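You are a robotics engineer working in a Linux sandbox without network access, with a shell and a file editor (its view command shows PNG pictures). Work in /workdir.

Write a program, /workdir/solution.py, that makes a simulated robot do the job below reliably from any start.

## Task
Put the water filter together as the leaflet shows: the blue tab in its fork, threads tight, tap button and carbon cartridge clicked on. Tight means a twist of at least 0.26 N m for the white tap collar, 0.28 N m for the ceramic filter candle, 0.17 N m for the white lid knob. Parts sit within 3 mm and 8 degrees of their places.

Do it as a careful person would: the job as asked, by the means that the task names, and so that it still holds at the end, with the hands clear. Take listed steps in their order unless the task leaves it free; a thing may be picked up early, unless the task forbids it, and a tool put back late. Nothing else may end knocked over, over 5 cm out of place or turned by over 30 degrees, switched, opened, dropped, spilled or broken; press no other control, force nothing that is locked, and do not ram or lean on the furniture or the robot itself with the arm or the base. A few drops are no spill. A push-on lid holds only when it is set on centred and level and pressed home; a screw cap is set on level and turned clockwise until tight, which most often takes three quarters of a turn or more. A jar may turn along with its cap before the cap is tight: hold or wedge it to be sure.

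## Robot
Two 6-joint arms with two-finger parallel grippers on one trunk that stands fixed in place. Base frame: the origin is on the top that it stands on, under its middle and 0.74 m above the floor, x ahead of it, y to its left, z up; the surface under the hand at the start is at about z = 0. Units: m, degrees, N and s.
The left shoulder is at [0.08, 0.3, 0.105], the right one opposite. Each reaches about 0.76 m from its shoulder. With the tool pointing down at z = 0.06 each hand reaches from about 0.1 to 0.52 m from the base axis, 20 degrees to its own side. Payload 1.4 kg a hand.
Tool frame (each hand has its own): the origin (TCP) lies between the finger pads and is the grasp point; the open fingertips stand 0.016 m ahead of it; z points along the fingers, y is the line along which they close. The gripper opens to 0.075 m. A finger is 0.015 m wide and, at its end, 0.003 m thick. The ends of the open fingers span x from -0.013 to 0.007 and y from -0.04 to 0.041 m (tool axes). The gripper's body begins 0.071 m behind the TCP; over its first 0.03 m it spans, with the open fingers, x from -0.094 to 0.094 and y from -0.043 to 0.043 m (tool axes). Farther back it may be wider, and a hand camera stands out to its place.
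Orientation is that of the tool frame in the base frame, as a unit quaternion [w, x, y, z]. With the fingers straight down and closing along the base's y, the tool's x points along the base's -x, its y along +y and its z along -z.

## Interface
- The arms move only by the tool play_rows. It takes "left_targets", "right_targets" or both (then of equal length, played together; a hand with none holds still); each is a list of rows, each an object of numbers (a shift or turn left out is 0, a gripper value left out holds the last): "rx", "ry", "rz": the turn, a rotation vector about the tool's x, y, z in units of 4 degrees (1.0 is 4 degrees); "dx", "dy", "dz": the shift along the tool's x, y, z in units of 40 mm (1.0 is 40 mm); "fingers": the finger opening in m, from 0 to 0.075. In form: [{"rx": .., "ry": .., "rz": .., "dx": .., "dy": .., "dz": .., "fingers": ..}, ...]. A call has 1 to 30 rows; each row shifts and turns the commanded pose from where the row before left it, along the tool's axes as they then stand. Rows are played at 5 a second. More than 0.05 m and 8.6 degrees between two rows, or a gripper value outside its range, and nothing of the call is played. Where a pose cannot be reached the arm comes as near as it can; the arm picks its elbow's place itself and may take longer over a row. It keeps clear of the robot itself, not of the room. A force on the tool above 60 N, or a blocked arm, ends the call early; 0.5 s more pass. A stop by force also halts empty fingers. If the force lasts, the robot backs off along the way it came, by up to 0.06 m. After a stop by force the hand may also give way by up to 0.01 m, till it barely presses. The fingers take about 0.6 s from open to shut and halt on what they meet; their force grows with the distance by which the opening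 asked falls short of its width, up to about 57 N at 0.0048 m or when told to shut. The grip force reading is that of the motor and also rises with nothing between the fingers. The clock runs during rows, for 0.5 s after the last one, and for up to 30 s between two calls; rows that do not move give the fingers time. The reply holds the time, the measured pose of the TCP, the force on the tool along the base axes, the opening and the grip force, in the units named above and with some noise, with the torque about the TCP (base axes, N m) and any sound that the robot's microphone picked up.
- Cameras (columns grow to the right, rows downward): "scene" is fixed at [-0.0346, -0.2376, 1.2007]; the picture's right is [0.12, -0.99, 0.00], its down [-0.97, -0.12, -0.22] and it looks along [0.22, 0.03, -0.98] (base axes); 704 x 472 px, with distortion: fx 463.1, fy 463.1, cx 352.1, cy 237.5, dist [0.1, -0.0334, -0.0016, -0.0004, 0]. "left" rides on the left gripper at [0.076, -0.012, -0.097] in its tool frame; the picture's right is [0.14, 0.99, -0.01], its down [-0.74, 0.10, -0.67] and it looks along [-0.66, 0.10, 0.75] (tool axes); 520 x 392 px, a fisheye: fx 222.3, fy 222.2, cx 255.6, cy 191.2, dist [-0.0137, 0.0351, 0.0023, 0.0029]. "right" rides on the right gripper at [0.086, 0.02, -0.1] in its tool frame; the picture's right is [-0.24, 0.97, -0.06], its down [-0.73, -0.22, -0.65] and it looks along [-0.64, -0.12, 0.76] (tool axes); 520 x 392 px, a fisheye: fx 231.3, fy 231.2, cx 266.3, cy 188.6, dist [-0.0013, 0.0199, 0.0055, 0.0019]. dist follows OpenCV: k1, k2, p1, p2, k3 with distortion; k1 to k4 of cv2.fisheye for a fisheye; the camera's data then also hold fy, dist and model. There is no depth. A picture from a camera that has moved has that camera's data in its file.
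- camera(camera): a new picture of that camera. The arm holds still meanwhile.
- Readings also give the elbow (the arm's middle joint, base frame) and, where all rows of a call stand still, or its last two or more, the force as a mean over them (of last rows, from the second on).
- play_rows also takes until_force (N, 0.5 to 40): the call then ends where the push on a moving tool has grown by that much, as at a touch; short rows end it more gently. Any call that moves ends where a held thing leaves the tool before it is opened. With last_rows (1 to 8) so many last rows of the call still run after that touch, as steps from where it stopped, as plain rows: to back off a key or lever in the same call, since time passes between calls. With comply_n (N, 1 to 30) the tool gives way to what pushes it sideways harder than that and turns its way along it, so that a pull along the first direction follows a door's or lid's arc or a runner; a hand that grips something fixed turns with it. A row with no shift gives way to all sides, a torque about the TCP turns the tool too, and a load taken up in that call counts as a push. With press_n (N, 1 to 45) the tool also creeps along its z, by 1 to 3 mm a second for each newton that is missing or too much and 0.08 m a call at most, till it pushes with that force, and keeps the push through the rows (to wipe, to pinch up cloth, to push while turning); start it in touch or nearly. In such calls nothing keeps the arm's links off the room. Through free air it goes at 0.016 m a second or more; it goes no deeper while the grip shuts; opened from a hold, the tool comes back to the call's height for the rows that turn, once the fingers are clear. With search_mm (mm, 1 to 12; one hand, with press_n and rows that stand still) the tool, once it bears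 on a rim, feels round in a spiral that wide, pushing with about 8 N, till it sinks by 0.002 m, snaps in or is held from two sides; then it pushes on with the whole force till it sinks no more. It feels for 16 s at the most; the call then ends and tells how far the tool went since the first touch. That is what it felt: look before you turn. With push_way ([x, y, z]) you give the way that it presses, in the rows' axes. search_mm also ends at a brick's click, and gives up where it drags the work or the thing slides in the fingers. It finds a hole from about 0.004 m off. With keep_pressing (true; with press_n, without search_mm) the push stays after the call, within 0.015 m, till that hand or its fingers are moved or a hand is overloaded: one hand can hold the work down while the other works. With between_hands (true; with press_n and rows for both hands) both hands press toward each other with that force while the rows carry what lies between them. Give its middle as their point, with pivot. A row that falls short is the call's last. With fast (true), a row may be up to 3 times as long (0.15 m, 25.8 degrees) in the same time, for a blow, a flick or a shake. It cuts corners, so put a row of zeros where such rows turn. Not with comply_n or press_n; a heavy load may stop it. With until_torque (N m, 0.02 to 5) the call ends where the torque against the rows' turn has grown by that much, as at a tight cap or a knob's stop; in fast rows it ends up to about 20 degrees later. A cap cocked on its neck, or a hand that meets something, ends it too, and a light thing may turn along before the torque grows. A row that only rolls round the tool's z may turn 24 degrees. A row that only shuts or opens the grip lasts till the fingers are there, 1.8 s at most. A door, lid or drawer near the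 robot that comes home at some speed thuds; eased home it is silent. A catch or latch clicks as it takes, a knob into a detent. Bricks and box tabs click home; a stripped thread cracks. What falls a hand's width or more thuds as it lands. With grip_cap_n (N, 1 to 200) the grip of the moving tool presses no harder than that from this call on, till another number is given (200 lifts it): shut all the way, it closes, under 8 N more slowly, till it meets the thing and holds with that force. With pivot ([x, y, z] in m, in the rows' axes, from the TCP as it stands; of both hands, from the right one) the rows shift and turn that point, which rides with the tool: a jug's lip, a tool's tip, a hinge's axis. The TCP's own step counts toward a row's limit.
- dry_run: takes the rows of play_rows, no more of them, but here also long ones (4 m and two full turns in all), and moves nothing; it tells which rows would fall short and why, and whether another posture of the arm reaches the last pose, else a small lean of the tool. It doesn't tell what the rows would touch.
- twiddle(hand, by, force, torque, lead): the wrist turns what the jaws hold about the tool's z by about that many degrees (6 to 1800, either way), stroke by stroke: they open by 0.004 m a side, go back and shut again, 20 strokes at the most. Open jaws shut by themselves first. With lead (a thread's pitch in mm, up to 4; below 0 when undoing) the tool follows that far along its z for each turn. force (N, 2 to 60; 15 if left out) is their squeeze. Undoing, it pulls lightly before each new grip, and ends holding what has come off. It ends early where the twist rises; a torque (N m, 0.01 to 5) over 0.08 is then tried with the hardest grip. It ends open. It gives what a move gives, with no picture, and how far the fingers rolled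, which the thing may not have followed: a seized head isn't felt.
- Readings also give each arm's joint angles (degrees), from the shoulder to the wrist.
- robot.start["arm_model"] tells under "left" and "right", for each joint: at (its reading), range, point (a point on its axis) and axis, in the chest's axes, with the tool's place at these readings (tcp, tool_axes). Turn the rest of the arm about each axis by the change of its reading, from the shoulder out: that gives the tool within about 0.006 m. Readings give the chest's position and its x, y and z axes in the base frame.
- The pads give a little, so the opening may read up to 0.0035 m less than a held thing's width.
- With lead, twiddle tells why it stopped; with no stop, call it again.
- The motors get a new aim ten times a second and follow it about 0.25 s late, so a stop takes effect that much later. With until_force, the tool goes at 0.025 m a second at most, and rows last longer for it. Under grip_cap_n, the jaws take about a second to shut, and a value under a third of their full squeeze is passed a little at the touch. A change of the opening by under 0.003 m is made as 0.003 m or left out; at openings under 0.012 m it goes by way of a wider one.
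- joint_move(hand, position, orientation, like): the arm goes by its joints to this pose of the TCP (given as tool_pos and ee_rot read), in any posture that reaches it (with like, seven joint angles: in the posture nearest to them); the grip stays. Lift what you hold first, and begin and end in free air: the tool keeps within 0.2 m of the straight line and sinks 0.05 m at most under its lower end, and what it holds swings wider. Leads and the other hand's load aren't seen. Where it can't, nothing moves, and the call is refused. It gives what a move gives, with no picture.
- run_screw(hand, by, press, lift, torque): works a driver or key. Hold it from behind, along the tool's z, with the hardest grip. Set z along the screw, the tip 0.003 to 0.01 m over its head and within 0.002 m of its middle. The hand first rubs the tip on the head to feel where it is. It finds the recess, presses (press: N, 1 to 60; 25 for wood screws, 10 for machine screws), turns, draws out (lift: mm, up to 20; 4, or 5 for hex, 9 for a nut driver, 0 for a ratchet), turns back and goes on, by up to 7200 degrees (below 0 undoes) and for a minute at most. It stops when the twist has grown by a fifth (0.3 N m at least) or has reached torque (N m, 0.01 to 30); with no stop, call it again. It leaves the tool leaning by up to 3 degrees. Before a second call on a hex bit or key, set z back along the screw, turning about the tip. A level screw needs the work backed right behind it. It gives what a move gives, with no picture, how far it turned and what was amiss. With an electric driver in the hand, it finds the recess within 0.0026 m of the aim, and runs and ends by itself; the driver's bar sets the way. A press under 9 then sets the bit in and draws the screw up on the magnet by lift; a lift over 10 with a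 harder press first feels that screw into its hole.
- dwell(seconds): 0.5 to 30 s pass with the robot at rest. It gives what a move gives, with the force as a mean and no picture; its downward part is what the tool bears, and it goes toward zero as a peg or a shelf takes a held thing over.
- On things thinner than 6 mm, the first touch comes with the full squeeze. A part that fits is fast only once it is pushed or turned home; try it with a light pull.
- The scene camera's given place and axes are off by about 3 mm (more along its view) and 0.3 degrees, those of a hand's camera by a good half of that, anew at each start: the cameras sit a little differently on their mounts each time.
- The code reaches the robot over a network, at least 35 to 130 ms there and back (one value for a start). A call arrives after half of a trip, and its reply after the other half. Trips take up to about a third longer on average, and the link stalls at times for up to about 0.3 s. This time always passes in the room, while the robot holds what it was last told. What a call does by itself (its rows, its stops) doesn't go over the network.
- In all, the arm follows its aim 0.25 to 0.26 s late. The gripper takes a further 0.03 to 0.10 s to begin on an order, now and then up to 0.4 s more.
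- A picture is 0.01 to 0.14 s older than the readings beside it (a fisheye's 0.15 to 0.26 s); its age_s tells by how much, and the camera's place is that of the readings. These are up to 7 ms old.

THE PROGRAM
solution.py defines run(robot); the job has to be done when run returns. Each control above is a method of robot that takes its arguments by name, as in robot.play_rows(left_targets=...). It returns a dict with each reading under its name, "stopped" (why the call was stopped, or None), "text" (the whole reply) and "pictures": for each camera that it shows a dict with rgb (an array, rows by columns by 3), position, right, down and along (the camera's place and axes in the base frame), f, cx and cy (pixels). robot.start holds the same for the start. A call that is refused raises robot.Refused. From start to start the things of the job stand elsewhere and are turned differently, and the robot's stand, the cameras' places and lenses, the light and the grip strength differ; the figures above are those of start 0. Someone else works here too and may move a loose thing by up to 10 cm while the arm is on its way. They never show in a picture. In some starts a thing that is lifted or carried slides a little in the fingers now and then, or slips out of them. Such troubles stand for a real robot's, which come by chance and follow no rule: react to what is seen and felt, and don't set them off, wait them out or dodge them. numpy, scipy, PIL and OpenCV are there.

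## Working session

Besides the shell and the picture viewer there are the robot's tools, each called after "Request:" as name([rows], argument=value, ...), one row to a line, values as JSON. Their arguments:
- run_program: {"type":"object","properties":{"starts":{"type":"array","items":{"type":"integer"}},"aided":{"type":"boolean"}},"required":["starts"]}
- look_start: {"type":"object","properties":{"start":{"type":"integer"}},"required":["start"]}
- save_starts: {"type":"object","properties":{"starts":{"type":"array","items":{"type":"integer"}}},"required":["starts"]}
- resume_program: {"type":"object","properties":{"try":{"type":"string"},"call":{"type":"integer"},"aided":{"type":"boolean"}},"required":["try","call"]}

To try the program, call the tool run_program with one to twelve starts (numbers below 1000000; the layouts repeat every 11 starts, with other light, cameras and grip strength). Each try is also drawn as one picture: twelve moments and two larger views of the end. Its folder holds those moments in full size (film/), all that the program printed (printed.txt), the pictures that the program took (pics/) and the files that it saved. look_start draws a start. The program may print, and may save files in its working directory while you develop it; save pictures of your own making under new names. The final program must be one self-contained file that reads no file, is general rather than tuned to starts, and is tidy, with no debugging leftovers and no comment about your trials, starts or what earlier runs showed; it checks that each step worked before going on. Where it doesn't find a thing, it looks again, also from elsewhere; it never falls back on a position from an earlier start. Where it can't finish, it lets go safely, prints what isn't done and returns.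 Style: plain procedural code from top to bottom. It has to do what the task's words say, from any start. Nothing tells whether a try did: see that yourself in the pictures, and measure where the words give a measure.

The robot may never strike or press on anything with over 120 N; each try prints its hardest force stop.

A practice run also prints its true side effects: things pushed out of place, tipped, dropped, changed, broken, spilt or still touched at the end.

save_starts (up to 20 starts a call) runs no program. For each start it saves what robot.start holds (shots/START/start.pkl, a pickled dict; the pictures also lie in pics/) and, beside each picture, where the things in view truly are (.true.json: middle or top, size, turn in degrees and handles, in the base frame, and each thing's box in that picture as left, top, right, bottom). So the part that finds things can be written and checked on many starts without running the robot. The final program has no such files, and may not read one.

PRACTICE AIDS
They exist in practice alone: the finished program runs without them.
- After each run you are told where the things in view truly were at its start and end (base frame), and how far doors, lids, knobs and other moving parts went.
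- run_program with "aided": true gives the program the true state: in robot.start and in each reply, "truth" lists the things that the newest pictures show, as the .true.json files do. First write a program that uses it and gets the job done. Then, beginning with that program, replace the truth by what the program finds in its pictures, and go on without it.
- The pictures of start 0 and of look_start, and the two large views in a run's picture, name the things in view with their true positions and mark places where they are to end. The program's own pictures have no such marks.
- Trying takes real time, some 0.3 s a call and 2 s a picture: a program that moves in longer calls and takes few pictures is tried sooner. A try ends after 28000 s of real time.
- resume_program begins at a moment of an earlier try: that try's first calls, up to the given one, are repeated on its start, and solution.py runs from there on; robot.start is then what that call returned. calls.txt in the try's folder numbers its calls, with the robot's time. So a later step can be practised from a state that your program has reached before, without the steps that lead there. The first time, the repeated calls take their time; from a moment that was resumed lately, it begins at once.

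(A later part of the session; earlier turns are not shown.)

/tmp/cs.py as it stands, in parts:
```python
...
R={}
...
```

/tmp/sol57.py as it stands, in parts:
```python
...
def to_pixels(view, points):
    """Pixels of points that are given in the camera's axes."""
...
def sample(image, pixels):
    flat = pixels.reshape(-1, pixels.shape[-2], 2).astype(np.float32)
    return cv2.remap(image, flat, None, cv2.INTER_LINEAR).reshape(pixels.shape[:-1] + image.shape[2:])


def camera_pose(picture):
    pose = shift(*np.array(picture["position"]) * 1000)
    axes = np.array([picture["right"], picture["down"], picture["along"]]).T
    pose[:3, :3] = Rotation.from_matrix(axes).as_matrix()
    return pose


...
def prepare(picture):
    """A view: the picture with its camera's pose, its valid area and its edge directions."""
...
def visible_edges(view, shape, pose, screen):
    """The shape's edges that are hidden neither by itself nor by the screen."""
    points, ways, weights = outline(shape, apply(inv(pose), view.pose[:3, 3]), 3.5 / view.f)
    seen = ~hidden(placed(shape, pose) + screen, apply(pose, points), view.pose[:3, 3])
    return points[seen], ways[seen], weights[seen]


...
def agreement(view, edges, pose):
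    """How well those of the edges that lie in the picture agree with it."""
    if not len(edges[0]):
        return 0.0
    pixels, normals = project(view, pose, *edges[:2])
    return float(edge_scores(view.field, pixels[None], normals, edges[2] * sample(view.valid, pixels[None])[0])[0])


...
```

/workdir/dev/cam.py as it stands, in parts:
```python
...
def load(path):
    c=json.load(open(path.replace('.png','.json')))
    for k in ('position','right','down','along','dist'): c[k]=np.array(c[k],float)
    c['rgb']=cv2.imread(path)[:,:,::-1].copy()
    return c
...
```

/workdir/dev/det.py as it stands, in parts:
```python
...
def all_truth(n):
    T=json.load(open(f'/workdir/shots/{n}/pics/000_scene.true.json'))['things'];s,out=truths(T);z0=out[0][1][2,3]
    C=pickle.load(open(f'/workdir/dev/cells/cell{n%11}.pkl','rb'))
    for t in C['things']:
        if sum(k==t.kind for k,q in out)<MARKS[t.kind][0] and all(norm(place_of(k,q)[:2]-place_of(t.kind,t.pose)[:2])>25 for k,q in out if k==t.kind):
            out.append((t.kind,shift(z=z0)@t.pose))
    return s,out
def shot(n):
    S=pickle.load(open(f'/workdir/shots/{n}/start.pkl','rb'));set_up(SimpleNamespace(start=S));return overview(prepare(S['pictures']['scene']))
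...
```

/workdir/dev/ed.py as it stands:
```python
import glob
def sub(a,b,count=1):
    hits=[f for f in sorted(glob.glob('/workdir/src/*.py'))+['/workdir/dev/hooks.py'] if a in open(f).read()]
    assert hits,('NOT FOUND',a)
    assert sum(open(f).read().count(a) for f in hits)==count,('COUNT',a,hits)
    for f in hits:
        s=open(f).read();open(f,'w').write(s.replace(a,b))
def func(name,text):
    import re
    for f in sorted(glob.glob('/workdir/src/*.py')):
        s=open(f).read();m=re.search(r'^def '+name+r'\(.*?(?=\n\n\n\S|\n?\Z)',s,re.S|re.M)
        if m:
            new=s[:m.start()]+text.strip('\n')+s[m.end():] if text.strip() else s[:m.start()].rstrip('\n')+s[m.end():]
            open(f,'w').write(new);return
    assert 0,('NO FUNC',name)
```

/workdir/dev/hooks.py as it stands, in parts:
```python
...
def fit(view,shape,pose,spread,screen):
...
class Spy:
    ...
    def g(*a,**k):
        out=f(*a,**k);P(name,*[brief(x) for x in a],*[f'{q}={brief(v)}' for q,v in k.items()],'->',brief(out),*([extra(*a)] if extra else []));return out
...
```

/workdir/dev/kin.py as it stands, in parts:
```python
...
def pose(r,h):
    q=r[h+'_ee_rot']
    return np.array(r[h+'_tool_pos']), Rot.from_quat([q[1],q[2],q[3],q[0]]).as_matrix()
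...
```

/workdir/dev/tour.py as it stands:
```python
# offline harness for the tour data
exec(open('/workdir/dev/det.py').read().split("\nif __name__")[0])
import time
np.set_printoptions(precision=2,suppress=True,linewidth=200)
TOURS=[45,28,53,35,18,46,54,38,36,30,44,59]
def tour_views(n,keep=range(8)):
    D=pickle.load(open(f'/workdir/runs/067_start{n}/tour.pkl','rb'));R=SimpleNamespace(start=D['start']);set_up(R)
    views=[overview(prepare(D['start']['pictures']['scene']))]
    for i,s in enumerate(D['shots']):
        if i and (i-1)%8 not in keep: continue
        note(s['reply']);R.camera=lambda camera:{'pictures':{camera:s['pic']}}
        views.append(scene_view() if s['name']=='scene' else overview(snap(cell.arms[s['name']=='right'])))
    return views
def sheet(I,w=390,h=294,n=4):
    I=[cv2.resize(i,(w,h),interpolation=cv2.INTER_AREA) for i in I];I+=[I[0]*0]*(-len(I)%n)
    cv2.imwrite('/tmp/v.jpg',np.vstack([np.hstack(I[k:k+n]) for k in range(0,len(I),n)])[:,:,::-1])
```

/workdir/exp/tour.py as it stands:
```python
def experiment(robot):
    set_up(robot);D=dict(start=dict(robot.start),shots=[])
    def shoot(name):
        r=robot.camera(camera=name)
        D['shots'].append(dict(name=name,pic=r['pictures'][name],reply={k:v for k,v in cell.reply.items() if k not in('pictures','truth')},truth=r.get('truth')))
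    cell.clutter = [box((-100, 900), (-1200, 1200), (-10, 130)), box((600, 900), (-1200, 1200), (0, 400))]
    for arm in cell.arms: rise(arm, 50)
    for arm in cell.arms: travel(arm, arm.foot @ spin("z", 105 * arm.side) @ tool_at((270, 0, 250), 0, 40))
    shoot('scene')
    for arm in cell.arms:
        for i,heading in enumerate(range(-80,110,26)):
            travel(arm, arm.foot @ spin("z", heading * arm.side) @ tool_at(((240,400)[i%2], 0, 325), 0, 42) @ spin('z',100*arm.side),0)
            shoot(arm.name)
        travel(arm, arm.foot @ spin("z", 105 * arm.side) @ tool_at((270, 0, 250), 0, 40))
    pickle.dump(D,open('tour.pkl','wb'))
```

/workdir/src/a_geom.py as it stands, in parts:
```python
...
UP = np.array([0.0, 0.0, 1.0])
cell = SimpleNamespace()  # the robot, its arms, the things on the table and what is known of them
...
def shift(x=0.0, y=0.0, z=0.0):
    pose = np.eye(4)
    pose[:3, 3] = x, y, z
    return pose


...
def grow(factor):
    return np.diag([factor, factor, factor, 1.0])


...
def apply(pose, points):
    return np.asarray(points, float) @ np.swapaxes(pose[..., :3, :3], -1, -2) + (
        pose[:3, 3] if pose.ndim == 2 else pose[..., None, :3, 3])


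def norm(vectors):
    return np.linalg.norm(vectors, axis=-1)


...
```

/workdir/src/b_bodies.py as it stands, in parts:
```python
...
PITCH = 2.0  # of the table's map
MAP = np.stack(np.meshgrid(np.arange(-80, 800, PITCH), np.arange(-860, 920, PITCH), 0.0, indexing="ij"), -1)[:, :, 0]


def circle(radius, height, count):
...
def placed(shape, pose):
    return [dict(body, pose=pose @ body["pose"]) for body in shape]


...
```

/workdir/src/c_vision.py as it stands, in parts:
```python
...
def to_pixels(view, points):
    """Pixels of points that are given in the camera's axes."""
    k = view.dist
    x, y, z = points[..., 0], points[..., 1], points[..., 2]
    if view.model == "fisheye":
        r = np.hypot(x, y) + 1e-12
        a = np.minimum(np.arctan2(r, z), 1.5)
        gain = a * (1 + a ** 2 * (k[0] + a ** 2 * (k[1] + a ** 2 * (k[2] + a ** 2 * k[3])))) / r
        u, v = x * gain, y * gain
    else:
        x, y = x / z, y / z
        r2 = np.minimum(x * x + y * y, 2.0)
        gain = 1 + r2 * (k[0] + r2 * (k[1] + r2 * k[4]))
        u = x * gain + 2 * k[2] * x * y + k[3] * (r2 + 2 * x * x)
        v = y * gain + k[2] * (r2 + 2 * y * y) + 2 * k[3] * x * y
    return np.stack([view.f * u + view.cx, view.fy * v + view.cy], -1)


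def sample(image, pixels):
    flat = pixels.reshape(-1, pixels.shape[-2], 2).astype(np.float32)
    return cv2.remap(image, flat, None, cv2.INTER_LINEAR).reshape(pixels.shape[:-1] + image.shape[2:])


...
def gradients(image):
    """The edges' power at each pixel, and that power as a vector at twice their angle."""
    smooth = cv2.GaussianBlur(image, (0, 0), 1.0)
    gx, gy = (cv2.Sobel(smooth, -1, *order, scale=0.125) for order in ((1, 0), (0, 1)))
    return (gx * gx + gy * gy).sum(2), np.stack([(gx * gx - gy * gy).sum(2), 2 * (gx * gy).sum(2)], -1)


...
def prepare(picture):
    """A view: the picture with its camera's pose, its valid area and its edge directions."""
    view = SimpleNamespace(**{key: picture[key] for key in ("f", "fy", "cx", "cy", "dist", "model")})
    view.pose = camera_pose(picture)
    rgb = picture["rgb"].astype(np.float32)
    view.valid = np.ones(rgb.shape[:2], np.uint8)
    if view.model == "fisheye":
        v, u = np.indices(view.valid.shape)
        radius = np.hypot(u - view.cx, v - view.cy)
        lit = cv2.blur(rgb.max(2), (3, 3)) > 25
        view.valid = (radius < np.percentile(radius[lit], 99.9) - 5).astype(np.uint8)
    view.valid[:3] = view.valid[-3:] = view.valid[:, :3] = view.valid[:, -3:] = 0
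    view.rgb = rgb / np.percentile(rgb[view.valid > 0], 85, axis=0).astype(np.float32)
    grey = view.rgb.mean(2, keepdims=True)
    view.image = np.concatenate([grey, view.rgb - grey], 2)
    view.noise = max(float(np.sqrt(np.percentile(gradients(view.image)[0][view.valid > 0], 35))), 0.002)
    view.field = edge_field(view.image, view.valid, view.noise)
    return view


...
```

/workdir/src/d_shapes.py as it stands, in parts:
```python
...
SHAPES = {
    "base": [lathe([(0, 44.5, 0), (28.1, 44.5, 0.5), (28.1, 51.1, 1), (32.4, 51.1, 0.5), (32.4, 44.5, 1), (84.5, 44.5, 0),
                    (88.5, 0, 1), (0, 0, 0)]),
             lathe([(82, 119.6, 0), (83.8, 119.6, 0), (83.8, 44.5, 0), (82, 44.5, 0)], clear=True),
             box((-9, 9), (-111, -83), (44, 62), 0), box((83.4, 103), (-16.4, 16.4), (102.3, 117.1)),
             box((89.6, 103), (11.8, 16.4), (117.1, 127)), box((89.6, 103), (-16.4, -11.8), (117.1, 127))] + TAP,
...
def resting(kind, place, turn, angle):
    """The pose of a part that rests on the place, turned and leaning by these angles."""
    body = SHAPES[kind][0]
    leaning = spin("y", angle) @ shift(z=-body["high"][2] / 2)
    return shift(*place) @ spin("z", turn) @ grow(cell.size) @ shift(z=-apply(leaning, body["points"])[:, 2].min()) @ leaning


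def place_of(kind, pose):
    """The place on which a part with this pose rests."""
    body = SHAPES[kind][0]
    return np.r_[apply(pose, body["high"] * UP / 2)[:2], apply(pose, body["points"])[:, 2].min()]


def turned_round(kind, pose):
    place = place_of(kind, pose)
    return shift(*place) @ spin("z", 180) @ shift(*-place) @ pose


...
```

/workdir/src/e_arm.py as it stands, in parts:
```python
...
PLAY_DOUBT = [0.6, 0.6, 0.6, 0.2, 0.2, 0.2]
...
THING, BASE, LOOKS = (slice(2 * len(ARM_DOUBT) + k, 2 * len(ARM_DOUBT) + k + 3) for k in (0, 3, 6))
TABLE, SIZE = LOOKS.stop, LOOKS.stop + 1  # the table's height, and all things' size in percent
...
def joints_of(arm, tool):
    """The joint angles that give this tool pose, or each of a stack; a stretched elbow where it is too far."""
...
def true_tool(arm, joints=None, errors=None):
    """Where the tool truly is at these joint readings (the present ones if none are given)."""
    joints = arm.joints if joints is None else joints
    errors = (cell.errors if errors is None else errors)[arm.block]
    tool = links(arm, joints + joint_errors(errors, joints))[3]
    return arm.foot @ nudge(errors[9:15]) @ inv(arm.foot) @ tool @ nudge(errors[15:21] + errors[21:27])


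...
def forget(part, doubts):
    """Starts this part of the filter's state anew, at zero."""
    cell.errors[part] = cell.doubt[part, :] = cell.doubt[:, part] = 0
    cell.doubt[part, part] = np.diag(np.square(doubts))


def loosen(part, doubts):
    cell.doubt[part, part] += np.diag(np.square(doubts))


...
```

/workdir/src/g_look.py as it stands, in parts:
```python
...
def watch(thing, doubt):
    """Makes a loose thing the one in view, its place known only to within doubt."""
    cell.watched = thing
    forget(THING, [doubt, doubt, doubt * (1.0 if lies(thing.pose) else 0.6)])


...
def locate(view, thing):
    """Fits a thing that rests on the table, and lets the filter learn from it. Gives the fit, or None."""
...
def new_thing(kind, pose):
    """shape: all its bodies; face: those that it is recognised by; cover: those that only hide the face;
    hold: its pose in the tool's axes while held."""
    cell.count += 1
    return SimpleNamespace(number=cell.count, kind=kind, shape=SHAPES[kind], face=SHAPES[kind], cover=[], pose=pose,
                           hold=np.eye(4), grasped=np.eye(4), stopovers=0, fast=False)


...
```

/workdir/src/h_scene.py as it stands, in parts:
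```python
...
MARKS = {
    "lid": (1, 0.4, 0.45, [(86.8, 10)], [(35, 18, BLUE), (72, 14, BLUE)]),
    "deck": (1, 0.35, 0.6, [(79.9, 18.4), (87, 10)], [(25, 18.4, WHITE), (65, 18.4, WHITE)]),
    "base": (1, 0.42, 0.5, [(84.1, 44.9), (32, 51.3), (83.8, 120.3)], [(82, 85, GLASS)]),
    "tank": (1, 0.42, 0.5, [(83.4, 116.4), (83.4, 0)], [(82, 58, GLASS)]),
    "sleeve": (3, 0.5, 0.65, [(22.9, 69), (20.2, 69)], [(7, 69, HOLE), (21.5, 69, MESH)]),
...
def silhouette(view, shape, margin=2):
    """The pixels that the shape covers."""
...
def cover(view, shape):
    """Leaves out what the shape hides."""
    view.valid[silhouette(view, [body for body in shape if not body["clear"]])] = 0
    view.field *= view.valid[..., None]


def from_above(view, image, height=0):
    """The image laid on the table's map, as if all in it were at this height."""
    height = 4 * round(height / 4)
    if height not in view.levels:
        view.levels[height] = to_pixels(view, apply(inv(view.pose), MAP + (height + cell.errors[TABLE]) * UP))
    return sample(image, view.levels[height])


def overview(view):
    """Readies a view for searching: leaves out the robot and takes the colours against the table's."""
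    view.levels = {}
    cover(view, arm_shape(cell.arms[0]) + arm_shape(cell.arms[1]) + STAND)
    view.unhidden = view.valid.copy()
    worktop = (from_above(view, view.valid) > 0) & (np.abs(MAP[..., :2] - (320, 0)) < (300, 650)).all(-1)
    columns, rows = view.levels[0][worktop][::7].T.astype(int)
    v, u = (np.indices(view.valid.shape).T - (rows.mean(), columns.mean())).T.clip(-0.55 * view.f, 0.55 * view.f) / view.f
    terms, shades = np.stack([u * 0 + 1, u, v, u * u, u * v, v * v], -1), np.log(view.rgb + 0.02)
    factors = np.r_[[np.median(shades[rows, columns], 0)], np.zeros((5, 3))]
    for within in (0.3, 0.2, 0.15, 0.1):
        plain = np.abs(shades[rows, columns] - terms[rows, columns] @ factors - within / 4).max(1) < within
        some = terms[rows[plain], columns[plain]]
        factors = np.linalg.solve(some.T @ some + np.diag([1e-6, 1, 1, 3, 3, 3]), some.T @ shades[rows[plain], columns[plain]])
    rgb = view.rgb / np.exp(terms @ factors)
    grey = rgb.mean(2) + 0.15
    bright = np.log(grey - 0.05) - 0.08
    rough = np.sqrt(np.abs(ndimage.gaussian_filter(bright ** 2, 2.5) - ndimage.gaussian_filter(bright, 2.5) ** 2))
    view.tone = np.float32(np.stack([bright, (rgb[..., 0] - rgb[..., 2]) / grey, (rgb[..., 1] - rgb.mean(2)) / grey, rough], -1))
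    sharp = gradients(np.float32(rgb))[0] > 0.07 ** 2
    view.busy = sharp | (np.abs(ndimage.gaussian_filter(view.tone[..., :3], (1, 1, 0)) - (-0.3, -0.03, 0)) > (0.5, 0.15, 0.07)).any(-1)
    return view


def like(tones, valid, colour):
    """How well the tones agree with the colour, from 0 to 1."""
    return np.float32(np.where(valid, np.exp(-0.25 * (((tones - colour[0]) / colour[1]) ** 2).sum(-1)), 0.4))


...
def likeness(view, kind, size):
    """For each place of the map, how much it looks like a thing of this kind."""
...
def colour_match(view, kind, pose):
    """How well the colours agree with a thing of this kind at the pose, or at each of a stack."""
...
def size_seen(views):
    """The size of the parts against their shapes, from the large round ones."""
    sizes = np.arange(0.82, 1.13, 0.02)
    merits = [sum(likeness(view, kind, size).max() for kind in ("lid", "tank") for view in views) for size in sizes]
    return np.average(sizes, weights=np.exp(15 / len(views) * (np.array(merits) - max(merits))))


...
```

View /tmp/v.jpg

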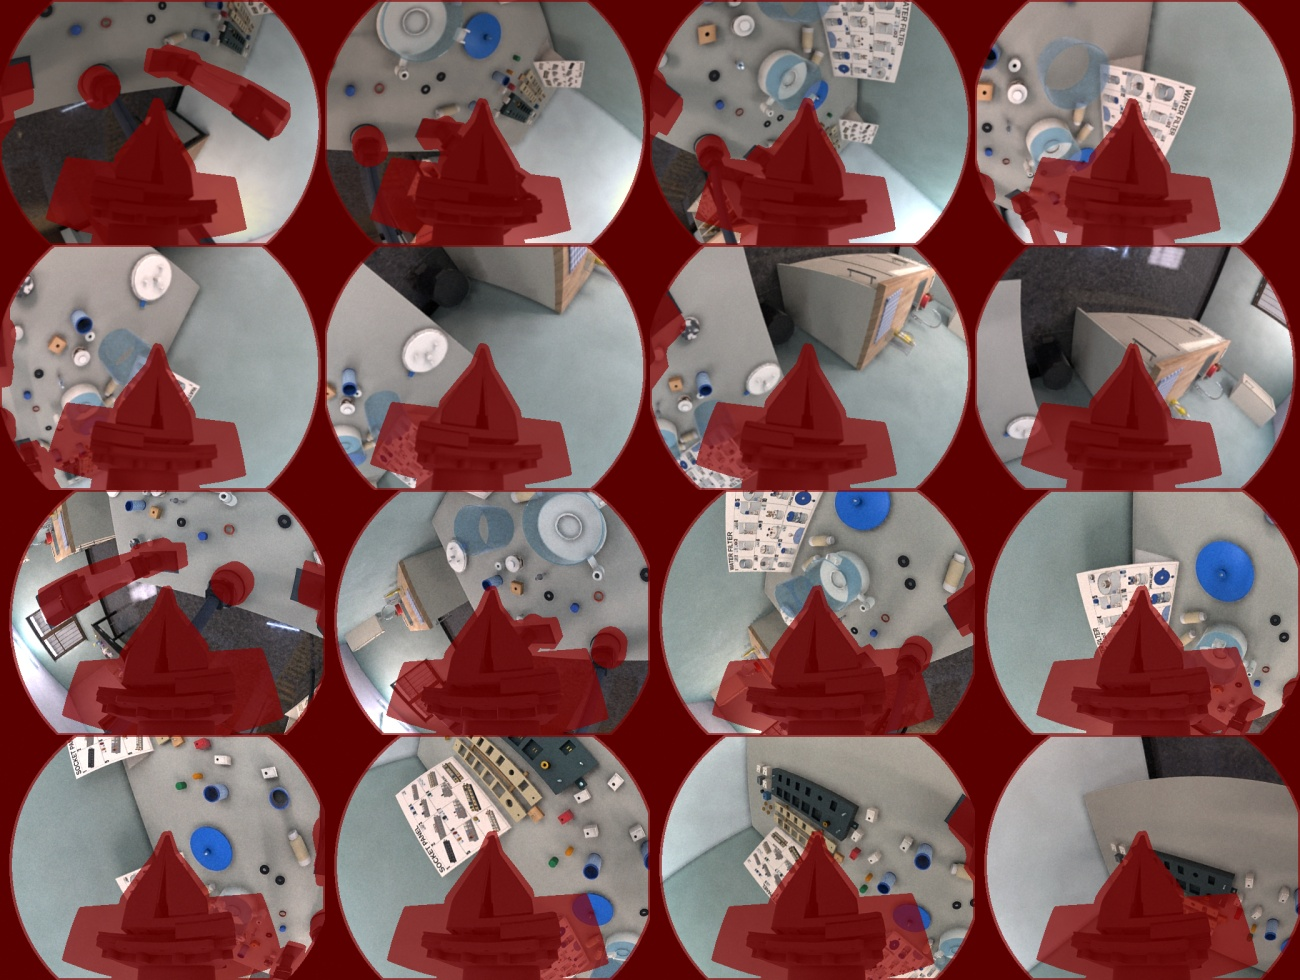

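```bash
cd /workdir; cat > /tmp/e.py <<'E'
exec(open('/workdir/dev/ed.py').read())
func('snap','''
def take_up(view):
    """Places a hand's view where the filter now expects it, and makes it the one that the filter learns from."""
    forget(slice(view.arm.block.stop - 6, view.arm.block.stop), PLAY_DOUBT)
    view.pose, view.levels = true_tool(view.arm, view.joints) @ view.arm.mount, {}
    return view


def snap(arm):
    """A view from the hand's camera."""
    view = prepare(cell.robot.camera(camera=arm.name)["pictures"][arm.name])
    view.arm, view.joints = arm, joints_of(arm, view.pose @ inv(arm.bracket))
    return take_up(view)
''')
sub("    view.pose = camera_pose(picture)\n","    view.pose, view.arm, view.levels = camera_pose(picture), None, {}\n")
sub('''against the table's."""
    view.levels = {}
''','''against the table's."""
''')
E
python3 /tmp/e.py; cat > /tmp/t4.py <<'E'
exec(open('/workdir/dev/tour.py').read())
def errs(V,T):
    E=[]
    for v in V[2:]:
        take_up(v);e=[]
        for k,q in T:
            p=q[:3,3];d=v.pose[:3,3]-p
            if k in('lid','sleeve','mineral','button','collar','deck') and norm(d[:2])<1.1*d[2]:
                s=silhouette(v,placed(SHAPES[k],q))
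                if s.sum() and v.valid[s].mean()>0.9:
                    f=fit(v,SHAPES[k][:1],q,np.eye(6)[:,:2]*9,[])
                    if f.score>0.45: e.append((f.pose-q)[:2,3])
        E.append(np.median(e,0) if e else [np.nan]*2)
    return np.array(E)
for n in map(int,sys.argv[1:]):
    V=tour_views(n);s,T=all_truth(n);cell.size=s*1.01
    cell.errors[TABLE]=0
    e0=errs(V,T)
    q=[q for k,q in T if k=='base'][0];z0=q[2,3]
    cell.base=new_thing('base',shift(4,-4,-z0)@q@grow(1.01));cell.things=[cell.base];loosen(BASE,[8,8,2]);sc=[]
    def worth(v,t):
        d=v.pose[:3,3]-t.pose[:3,3];m=silhouette(v,placed(t.shape,t.pose));return (m.sum() and v.valid[m].mean()>0.7)*d[2]/norm(d)**2*v.f
    t=time.time()
    for v in sorted(V[2:],key=lambda v:-worth(v,cell.base)):
        if worth(v,cell.base)>0.17: f=locate(take_up(v),cell.base);sc.append((v.arm.name[0],f and round(f.score,2)))
    e1=errs(V,T)
    f=lambda e:f'L{np.nanmean(e[:8],0).round()}±{np.nanmax(norm(e[:8]-np.nanmean(e[:8],0))):.0f} R{np.nanmean(e[8:],0).round()}±{np.nanmax(norm(e[8:]-np.nanmean(e[8:],0))):.0f}'
    print(n,f(e0),'->',f(e1),'base',(cell.base.pose-q)[:3,3].round(),round(cell.size/s,3),' '.join(f'{a}{b}' for a,b in sc))
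E
(python3 /tmp/t4.py 45 28 53 35 18 46 & python3 /tmp/t4.py 54 38 36 30 44 59; wait) 2>&1 | grep -v Warn
```

```text
45 L[-2.  3.]±7 R[12.  9.]±60 -> L[2. 0.]±4 R[ 3. -1.]±5 base [ 1. -1.  2.] 1.0 r0.7 l0.75 r0.63 r0.61 l0.61 r0.56 r0.55
28 L[-5.  8.]±33 R[ 3. 11.]±28 -> L[-0.  2.]±5 R[ 1. -3.]±6 base [ 3. -2.  0.] 1.002 r0.71 l0.75 r0.74 r0.61 l0.67
53 L[-11.   9.]±36 R[-4. -9.]±20 -> L[ 3. -2.]±4 R[-1. -5.]±7 base [ 3. -2.  2.] 0.994 l0.67 l0.74 l0.67 r0.46 l0.65 l0.57 r0.42
35 L[  8. -11.]±59 R[ 2. -7.]±35 -> L[3. 1.]±7 R[ 1. -2.]±4 base [ 4. -2.  0.] 1.007 l0.68 r0.64 l0.69 l0.69 r0.52 r0.5
18 L[3. 7.]±24 R[9. 0.]±13 -> L[ 2. -1.]±4 R[ 2. -4.]±4 base [ 1. -1.  2.] 0.995 l0.72 l0.77 r0.58 l0.71 r0.38
46 L[ 14. -24.]±41 R[ 3. -2.]±33 -> L[2. 0.]±6 R[-1. -3.]±8 base [ 2. -2. -0.] 1.008 l0.74 r0.67 l0.72 l0.73 r0.57
54 L[1. 1.]±13 R[ 8. 28.]±18 -> L[1. 1.]±2 R[ 2. -0.]±3 base [1. 0. 1.] 0.993 l0.8 l0.82 l0.75 r0.56 l0.67 l0.65 r0.49
38 L[0. 4.]±10 R[ -1. -13.]±26 -> L[ 3. -2.]±4 R[-2. -4.]±13 base [ 2. -2.  3.] 0.998 l0.75 l0.68 l0.69 r0.51 l0.62 l0.59 rNone
36 L[-9.  6.]±27 R[6. 2.]±8 -> L[3. 0.]±4 R[ 4. -2.]±2 base [ 4. -3. -0.] 1.002 r0.76 l0.76 r0.61 r0.53 l0.62
30 L[-5.  9.]±40 R[8. 9.]±25 -> L[4. 1.]±3 R[3. 1.]±3 base [2. 0. 3.] 0.995 l0.67 r0.66 l0.65 r0.55 l0.63
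44 L[  2. -11.]±30 R[-5. -3.]±27 -> L[1. 1.]±3 R[ 2. -1.]±3 base [ 2. -1. -0.] 1.001 r0.73 r0.79 l0.67 r0.65 l0.57 l0.59
59 L[-0. 10.]±44 R[1. 3.]±20 -> L[ 5. -3.]±7 R[ 2. -1.]±3 base [ 3. -0.  4.] 0.995 l0.69 r0.61 l0.65 r0.43 l0.66 l0.53 l0.57
```

```bash
cd /workdir; cat > /tmp/e.py <<'E'
exec(open('/workdir/dev/ed.py').read())
func('candidates','''
def worth(view, places):
    """How well the view would show each of these places, if nothing hid it."""
    rays = view.pose[:3, 3] - places
    return np.float32(np.maximum(view.f * rays[..., 2] / norm(rays) ** 2 - 0.1, 0.01) ** 2)


def showing(view, shape, pose):
    """How well the view shows the shape at this pose."""
    share = sample(view.valid, to_pixels(view, apply(inv(view.pose) @ pose, shape[0]["points"]))[None]).mean()
    return worth(view, pose[:3, 3]) * share ** 4


def fit_near(view, kind, place):
    """The best fit of a thing of this kind that rests near the place, in its usual way."""
    shape, poses = SHAPES[kind], resting(kind, place + cell.errors[TABLE] * UP, np.arange(0.0, 360.0, 5.0), 90 * (kind == "candle"))
    spread = np.eye(6)[:, (0, 1, 5)] * (3, 3, 3)
    if kind == "candle":
        poses = np.concatenate([shift(x, y) @ poses[:36] for x in range(-18, 19, 4) for y in range(-18, 19, 4)])
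        pose = poses[colour_match(view, kind, poses).argmax()]
        poses, spread = (pose, turned_round(kind, pose) @ shift(z=5)), np.eye(6)[:, (1, 2, 3)] * (3, 4, 5)
    elif kind == "deck":
        poses = poses[[colour_match(view, kind, poses).argmax()]]
    elif kind == "base":
        poses = poses[np.argsort([agreement(view, visible_edges(view, shape[2:], pose, []), pose) for pose in poses])[-3:]]
    else:
        poses, spread = poses[:1], spread[:, :2]
    return max((fit(view, shape, pose, spread, []) for pose in poses), key=lambda found: found.score)


def candidates(views, kind):
    """The places that look most like a thing of this kind: each the agreement of edges and colours, and the pose."""
    shape, found = SHAPES[kind], []
    weights = [worth(view, MAP) * cv2.blur(np.float32(from_above(view, view.valid, 12)), (15, 15)) ** 4 for view in views]
    alike = sum(weight * cv2.dilate(likeness(view, kind, cell.size), None, iterations=2 * (len(views) > 4))
                for view, weight in zip(views, weights)) / (sum(weights) + 1e-5)
    best = alike.max()
    while len(found) < 4 + MARKS[kind][0] and alike.max() > best - 0.6:
        place = MAP[np.unravel_index(alike.argmax(), alike.shape)]
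        alike[norm(MAP - place) < 1.3 * shape[0]["high"][0] + 12] = -9
        weights = np.array([showing(view, shape, resting(kind, place, 0, 90 * (kind == "candle"))) for view in views])
        some = np.argsort(-weights)[:4]
        fits = [(views[i], fit_near(views[i], kind, place)) for i in some]
        scores = [(each.score, colour_match(view, kind, each.pose)) for view, each in fits]
        found.append((*np.average(scores, 0, weights[some] + 1e-9), fits[np.argmax(np.sum(scores, 1) + weights[some])][1].pose))
        DBG.append((kind, weights[some], scores, [each.pose for view, each in fits], some))
    return found
''')
E
python3 /tmp/e.py; cat > dev/tdet.py <<'E'
exec(open('/workdir/dev/tour.py').read())
def calibrated(n):
    V=tour_views(n);s,T=all_truth(n);cell.size=s*1.01;z0=T[0][1][2,3];T=[(k,shift(z=-z0)@q) for k,q in T]
    for kind in ('base','deck','lid','tank'):
        q=[q for k,q in T if k==kind][0];t=new_thing(kind,shift(3,-3)@q@grow(cell.size/s));cell.things.append(t)
    cell.base=cell.things[0];loosen(BASE,[8,8,2])
    for t in cell.things[:3]:
        if t is not cell.base: watch(t,8)
        for v in sorted(V[2:],key=lambda v:-showing(v,t.shape,t.pose)):
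            if showing(v,t.shape,t.pose)>0.008: locate(take_up(v),t)
    for v in V[2:]: take_up(v)
    return V,T
if __name__=='__main__':
  for n in map(int,sys.argv[1:]):
    t0=time.time();V,T=calibrated(n);t1=time.time();R=[];V=V[1:]
    for kind in MARKS:
        mine=[q for k,q in T if k==kind];DBG=[]
        for (sc,col,pose),dbg in zip(candidates(V,kind),DBG):
            p=place_of(kind,pose);d,k,q=min(((norm(p[:2]-place_of(k,q)[:2]),k,q) for k,q in T),key=lambda x:x[0])
            R.append(dict(n=n,kind=kind,score=sc,colour=float(col),pose=pose,true=k==kind and d<16,near=k if d<40 else '',dbg=dbg,d=d))
        for q in mine:
            if not any(r['true'] and r['kind']==kind and norm(place_of(kind,r['pose'])[:2]-place_of(kind,q)[:2])<16 for r in R):
                R.append(dict(n=n,kind=kind,score=-1,colour=-1,pose=q,true=True,near='',d=0))
        for r in R:
            if r['kind']==kind and r['true']:
                for v in V: cover(v,placed(SHAPES[kind],r['pose']))
    pickle.dump(R,open(f'/tmp/tdet{n}.pkl','wb'));print(n,round(t1-t0),round(time.time()-t1),flush=True)
E
export OMP_NUM_THREADS=1; (python3 dev/tdet.py 45 28 53 & python3 dev/tdet.py 54 38 36; wait) 2>&1 | tail
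```

```text
54 6 370
38 4 57
36 5 62
```

```bash
cd /workdir; free -m | head -2; cat > /tmp/e.py <<'E'
exec(open('/workdir/dev/ed.py').read())
func('from_above','''
def map_pixels(view, height):
    """The pixel of each place of the table's map, at this height."""
    pixels = to_pixels(view, apply(inv(view.pose), COARSE_MAP + (height + cell.errors[TABLE]) * UP))
    return cv2.resize(np.float32(pixels), MAP.shape[1::-1])


def from_above(view, image, height=0):
    """The image laid on the table's map, as if all in it were at this height."""
    return sample(image, map_pixels(view, height))
''')
sub("view.levels[0][worktop]","map_pixels(view, 0)[worktop]")
sub("view.pose, view.arm, view.levels = camera_pose(picture), None, {}","view.pose, view.arm = camera_pose(picture), None")
sub("view.pose, view.levels = true_tool(view.arm, view.joints) @ view.arm.mount, {}","view.pose = true_tool(view.arm, view.joints) @ view.arm.mount")
sub('''indexing="ij"), -1)[:, :, 0]
''','''indexing="ij"), -1)[:, :, 0]
COARSE_MAP = cv2.resize(MAP, None, fx=0.1, fy=0.1, interpolation=cv2.INTER_AREA)
''')
sub("x, y = x / z, y / z","x, y = x / np.maximum(z, 1), y / np.maximum(z, 1)")
sub(".reshape(-1, pixels.shape[-2], 2).astype(np.float32)",".reshape(-1, pixels.shape[-2], 2).astype(np.float32, copy=False)")
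E
python3 /tmp/e.py; export OMP_NUM_THREADS=1; python3 -m cProfile -s tottime dev/tdet.py 45 2>&1 | head -22 | cut -c1-130
```

```text
               total        used        free      shared  buff/cache   available
Mem:            3984         319        3624          13         263        3664
45 5 60
         13073327 function calls (13027876 primitive calls) in 66.210 seconds

   Ordered by: internal time

   ncalls  tottime  percall  cumtime  percall filename:lineno(function)
     1343   15.307    0.011   15.307    0.011 {filter2D}
   286380   12.824    0.000   12.824    0.000 {method 'reduce' of 'numpy.ufunc' objects}
    45176    4.516    0.000    4.516    0.000 {remap}
     1091    2.410    0.002    4.364    0.004 h_scene.py:89(like)
    34760    1.970    0.000    3.128    0.000 c_vision.py:102(<genexpr>)
     1448    1.884    0.001    1.884    0.001 {GaussianBlur}
      432    1.379    0.003   10.513    0.024 c_vision.py:35(gradients)
    94420    1.319    0.000    4.417    0.000 b_bodies.py:84(body_outline)
    50571    1.271    0.000    1.620    0.000 c_vision.py:5(to_pixels)
     2784    1.270    0.000    2.703    0.001 b_bodies.py:60(distances)
   187828    1.232    0.000    1.543    0.000 a_geom.py:64(apply)
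     7060    1.025    0.000    1.025    0.000 {built-in method scipy.ndimage._nd_image.correlate1d}
   210117    1.014    0.000    3.721    0.000 _linalg.py:2623(norm)
      864    0.921    0.001    0.921    0.001 {Sobel}
       14    0.758    0.054   59.493    4.250 h_scene.py:156(candidates)
     1065    0.706    0.001    2.323    0.002 h_scene.py:127(worth)
```

```bash
cd /workdir; cat > /tmp/e.py <<'E'
exec(open('/workdir/dev/ed.py').read())
sub('''    return (gx * gx + gy * gy).sum(2), np.stack([(gx * gx - gy * gy).sum(2), 2 * (gx * gy).sum(2)], -1)
''','''    xx, yy, xy = (cv2.transform(a * b, np.ones((1, 3))) for a, b in ((gx, gx), (gy, gy), (gx, gy)))
    return xx + yy, np.stack([xx - yy, 2 * xy], -1)
''')
sub("(((tones - colour[0]) / colour[1]) ** 2).sum(-1))","(tones - colour[0]) ** 2 @ colour[1] ** -2)")
E
python3 /tmp/e.py; cat > dev/tdet2.py <<'E'
import pickle,glob,sys,numpy as np
R=[r for f in glob.glob('/tmp/tdet*.pkl') for r in pickle.load(open(f,'rb'))]
f=lambda r:f"{r['n']}:{r['score']:.2f}/{r['colour']:.2f}"+('' if r['true'] else '('+(r['near'][:4] or '%d,%d'%tuple(r['pose'][:2,3]))+')')
for k in dict.fromkeys(r['kind'] for r in R):
    if sys.argv[1:] and k not in sys.argv: continue
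    T=sorted([r for r in R if r['kind']==k and r['true']],key=lambda r:r['score']+r['colour']);F=sorted([r for r in R if r['kind']==k and not r['true']],key=lambda r:-r['score']-r['colour'])
    print(k,'med %.2f/%.2f'%tuple(np.median([(r['score'],r['colour']) for r in T],0)),'min %.2f/%.2f'%tuple(np.min([(r['score'],r['colour']) for r in T],0)),'d%.0f'%max(r['d'] for r in T),'T',*map(f,T[:3]),'| F',*map(f,F[:4]))
E
export OMP_NUM_THREADS=1; (python3 dev/tdet.py 45 28 53 35 18 46 & python3 dev/tdet.py 54 38 36 30 44 59; wait) 2>&1 | tail -3; python3 dev/tdet2.py
```

```text
                  ~~~~~~~~~~~~~^^^^^^^^^^^^^^^^^^^^^^^^
cv2.error: OpenCV(4.12.0) /io/opencv/modules/core/src/matmul.dispatch.cpp:458: error: (-215:Assertion failed) scn == m.cols || scn + 1 == m.cols in function 'transform'

lid med 0.81/0.84 min 0.79/0.75 d4 T 45:0.83/0.75 38:0.81/0.83 36:0.79/0.87 | F
deck med 0.63/0.84 min 0.54/0.82 d5 T 38:0.54/0.84 36:0.60/0.82 54:0.66/0.90 | F 54:0.44/0.38(base) 54:0.09/0.70(320,753) 54:0.13/0.65(451,763) 36:0.08/0.62(77,509)
base med 0.69/0.82 min 0.63/0.77 d5 T 36:0.63/0.78 45:0.68/0.77 38:0.69/0.89 | F 54:0.31/0.86(tank) 36:0.29/0.82(tank) 38:0.32/0.78(tank) 45:0.06/0.86(728,600)
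tank med 0.77/0.85 min 0.71/0.83 d5 T 45:0.71/0.83 38:0.77/0.85 36:0.76/0.86 | F 38:0.13/0.86(735,-815) 38:0.18/0.76(541,-676) 45:0.04/0.86(787,730) 38:0.03/0.86(-18,-847)
sleeve med 0.87/0.66 min 0.66/0.31 d4 T 45:0.66/0.36 45:0.86/0.31 36:0.87/0.50 | F 36:0.19/0.40(wash)
washer med 0.92/0.87 min 0.86/0.81 d5 T 45:0.86/0.81 45:0.90/0.82 54:0.89/0.85 | F
seal med 0.83/0.76 min 0.70/0.71 d10 T 54:0.70/0.73 45:0.86/0.71 38:0.81/0.82 | F 36:0.63/0.64(345,-499) 38:0.66/0.51(342,-302) 54:0.65/0.50(387,-247) 54:0.46/0.56(428,-382)
button med 0.92/0.87 min 0.89/0.82 d9 T 54:0.89/0.85 36:0.92/0.82 38:0.92/0.88 | F
candle med 0.59/0.81 min 0.31/0.60 d8 T 38:0.31/0.60 45:0.34/0.69 38:0.39/0.76 | F 45:0.23/0.48(483,-808) 54:0.24/0.47(491,-427) 54:0.23/0.46(512,-411) 36:0.27/0.38(383,-675)
collar med 0.87/0.83 min 0.82/0.79 d2 T 36:0.82/0.81 45:0.92/0.79 54:0.90/0.85 | F 45:0.46/0.54(335,-707) 54:0.31/0.48(476,-531)
mineral med 0.80/0.83 min 0.76/0.75 d3 T 36:0.79/0.75 38:0.76/0.81 54:0.84/0.85 | F 38:0.48/0.74(knob) 38:0.21/0.89(521,-514) 54:0.37/0.73(knob) 36:0.20/0.87(732,-794)
knob med 0.88/0.92 min 0.81/0.88 d3 T 36:0.86/0.90 38:0.81/0.96 54:0.91/0.88 | F 54:0.51/0.83(207,-347) 45:0.48/0.85(324,-705) 45:0.47/0.84(266,-717) 54:0.43/0.83(266,-268)
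carbon med 0.55/0.63 min 0.54/0.61 d5 T 36:0.54/0.61 54:0.54/0.62 45:0.56/0.65 | F 38:0.57/0.52(knob) 38:0.61/0.46(coll) 36:0.63/0.39(butt) 54:0.55/0.46(coll)
spindle med -0.26/-0.09 min -1.00/-1.00 d9 T 54:-1.00/-1.00 38:-1.00/-1.00 45:0.48/0.82 | F 54:0.84/0.43(slee) 36:0.17/0.77(634,87) 38:0.14/0.80(butt) 36:0.18/0.73(135,-624)
```

```bash
cd /workdir; sed -i 's/np.ones((1, 3))) for a, b in ((gx/np.ones((1, image.shape[2]))) for a, b in ((gx/' src/c_vision.py; export OMP_NUM_THREADS=1; (python3 dev/tdet.py 45 28 53 35 18 46 & python3 dev/tdet.py 54 38 36 30 44 59; wait) 2>&1 | tail -3; python3 dev/tdet2.py
```

```text
44 4 47
46 4 47
59 4 47
lid med 0.80/0.86 min 0.75/0.63 d7 T 44:0.82/0.63 28:0.80/0.71 45:0.83/0.75 | F
deck med 0.65/0.84 min 0.54/0.78 d5 T 38:0.54/0.84 59:0.61/0.81 36:0.60/0.83 | F 54:0.44/0.40(base) 54:0.13/0.65(451,763) 53:0.13/0.64(344,731) 18:0.10/0.62(477,686)
base med 0.69/0.81 min 0.63/0.73 d5 T 36:0.63/0.78 45:0.68/0.77 35:0.69/0.76 | F 30:0.31/0.89(tank) 46:0.28/0.90(tank) 54:0.31/0.85(tank) 35:0.30/0.85(tank)
tank med 0.76/0.85 min 0.60/0.77 d7 T 44:0.60/0.86 53:0.75/0.77 45:0.71/0.83 | F 53:0.01/0.92(787,894) 38:0.08/0.84(623,-796) 53:0.02/0.90(794,698) 38:0.20/0.71(772,-830)
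sleeve med 0.85/0.69 min -1.00/-1.00 d8 T 53:-1.00/-1.00 45:0.66/0.36 45:0.86/0.31 | F 36:0.28/0.40(214,-788) 36:0.19/0.40(wash)
washer med 0.91/0.85 min 0.78/0.76 d10 T 30:0.78/0.76 30:0.78/0.84 45:0.86/0.81 | F
seal med 0.86/0.81 min 0.70/0.45 d10 T 44:0.87/0.45 54:0.70/0.73 53:0.72/0.82 | F 36:0.63/0.64(345,-499) 18:0.69/0.52(366,-310) 53:0.66/0.55(352,-317) 38:0.66/0.51(342,-302)
button med 0.92/0.90 min 0.89/0.82 d9 T 44:0.89/0.82 54:0.89/0.85 36:0.92/0.82 | F 30:0.16/0.73(623,-221)
candle med 0.58/0.82 min -1.00/-1.00 d15 T 30:-1.00/-1.00 59:0.20/0.49 36:0.22/0.65 | F 44:0.73/0.83(132,-347) 44:0.70/0.81(132,-347) 30:0.59/0.89(cand) 30:0.60/0.88(cand)
collar med 0.87/0.84 min 0.75/0.77 d7 T 59:0.75/0.82 28:0.84/0.77 36:0.82/0.81 | F 28:0.47/0.69(341,-511) 45:0.46/0.54(335,-707) 28:0.32/0.55(307,-601) 54:0.31/0.48(476,-531)
mineral med 0.78/0.82 min 0.58/0.68 d9 T 35:0.58/0.71 59:0.74/0.68 46:0.61/0.83 | F 30:0.34/0.91(541,-680) 38:0.51/0.73(knob) 18:0.48/0.72(knob) 35:0.25/0.93(681,-796)
knob med 0.89/0.93 min 0.68/0.83 d8 T 53:0.68/0.83 35:0.90/0.83 44:0.79/0.96 | F 28:0.83/0.77(143,294) 44:0.63/0.86(363,-727) 44:0.63/0.86(308,-684) 30:0.51/0.90(278,-527)
carbon med 0.54/0.64 min 0.39/0.53 d14 T 28:0.48/0.53 30:0.39/0.67 53:0.48/0.60 | F 44:0.65/0.49(cand) 38:0.58/0.50(knob) 38:0.61/0.46(coll) 36:0.63/0.39(butt)
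spindle med 0.43/0.75 min -1.00/-1.00 d9 T 54:-1.00/-1.00 38:-1.00/-1.00 35:0.42/0.49 | F 54:0.84/0.43(slee) 28:0.50/0.58(carb) 30:0.23/0.78(knob) 28:0.17/0.84(48,-34)
```

```bash
cd /workdir; cat > dev/tcrop.py <<'E'
exec(open('/workdir/dev/tdet.py').read().split("\nif __name__")[0])
def cached(n):
    p=f'/tmp/cal{n}.pkl'
    if os.path.exists(p):
        V=tour_views(n);T,st=pickle.load(open(p,'rb'));cell.errors,cell.doubt,cell.things,cell.size=st;cell.base=cell.things[0]
        for v in V[2:]: take_up(v)
    else: V,T=calibrated(n);pickle.dump((T,(cell.errors,cell.doubt,cell.things,cell.size)),open(p,'wb'))
    return V,T
def upright(v,p,r=45,size=120):
    d=p-v.pose[:3,3];d/=norm(d);a=np.cross(d,UP+(1e-3,0,0));a/=norm(a);b=np.cross(d,a);g=np.linspace(-r,r,size)
    return np.clip(sample(v.rgb,to_pixels(v,apply(inv(v.pose),p+g[None,:,None]*a+g[:,None,None]*b)))*180,0,255).astype(np.uint8)
if __name__=='__main__':
    I=[];kind=sys.argv[1]
    for n in list(map(int,sys.argv[2:])) or TOURS:
        V,T=cached(n)
        for k,q in T:
            if k==kind:
                c=place_of(k,q)*(1,1,0)+(cell.errors[TABLE]+SHAPES[k][0]['high'][2]/2*(k!='candle')+18*(k=='candle'))*UP
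                for v in sorted(V[1:],key=lambda v:-showing(v,SHAPES[k],q))[:4]:
                    im=upright(v,c,45+25*(k=='candle'));cv2.putText(im,f'{n} {showing(v,SHAPES[k],q):.2f}',(2,11),0,0.35,(255,255,0),1);I.append(im)
    sheet(I,120,120,12)
E
python3 dev/tcrop.py spindle
```

```text
(no output)
```

View /tmp/v.jpg

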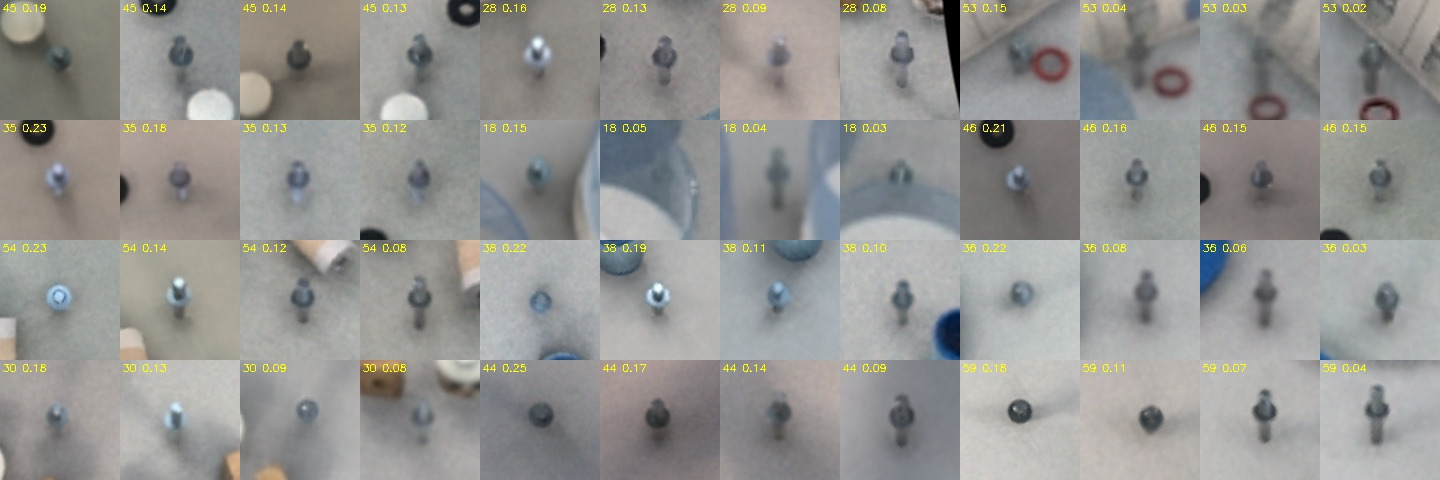

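```bash
cd /workdir; cat > /tmp/t5.py <<'E'
exec(open('/workdir/dev/tour.py').read())
o=[]
for n in map(int,sys.argv[1:]):
    v=shot(n);s,T=all_truth(n);r=size_seen([v])/s
    if abs(r-1)>0.015 or n==45:o.append(f'{n}:{r:.3f}')
print(*o)
E
export OMP_NUM_THREADS=1; (python3 /tmp/t5.py $(seq 0 29) & python3 /tmp/t5.py $(seq 30 59); wait)
```

```text
31:0.976 32:0.982 33:0.983 34:0.972 35:0.982 36:1.020 37:1.023 38:1.029 41:1.023 42:0.969 44:0.985 45:0.986 53:0.936 56:0.983
1:0.971 2:1.020 5:1.027 6:1.018 9:0.973 12:0.976 22:0.984 27:1.019
```

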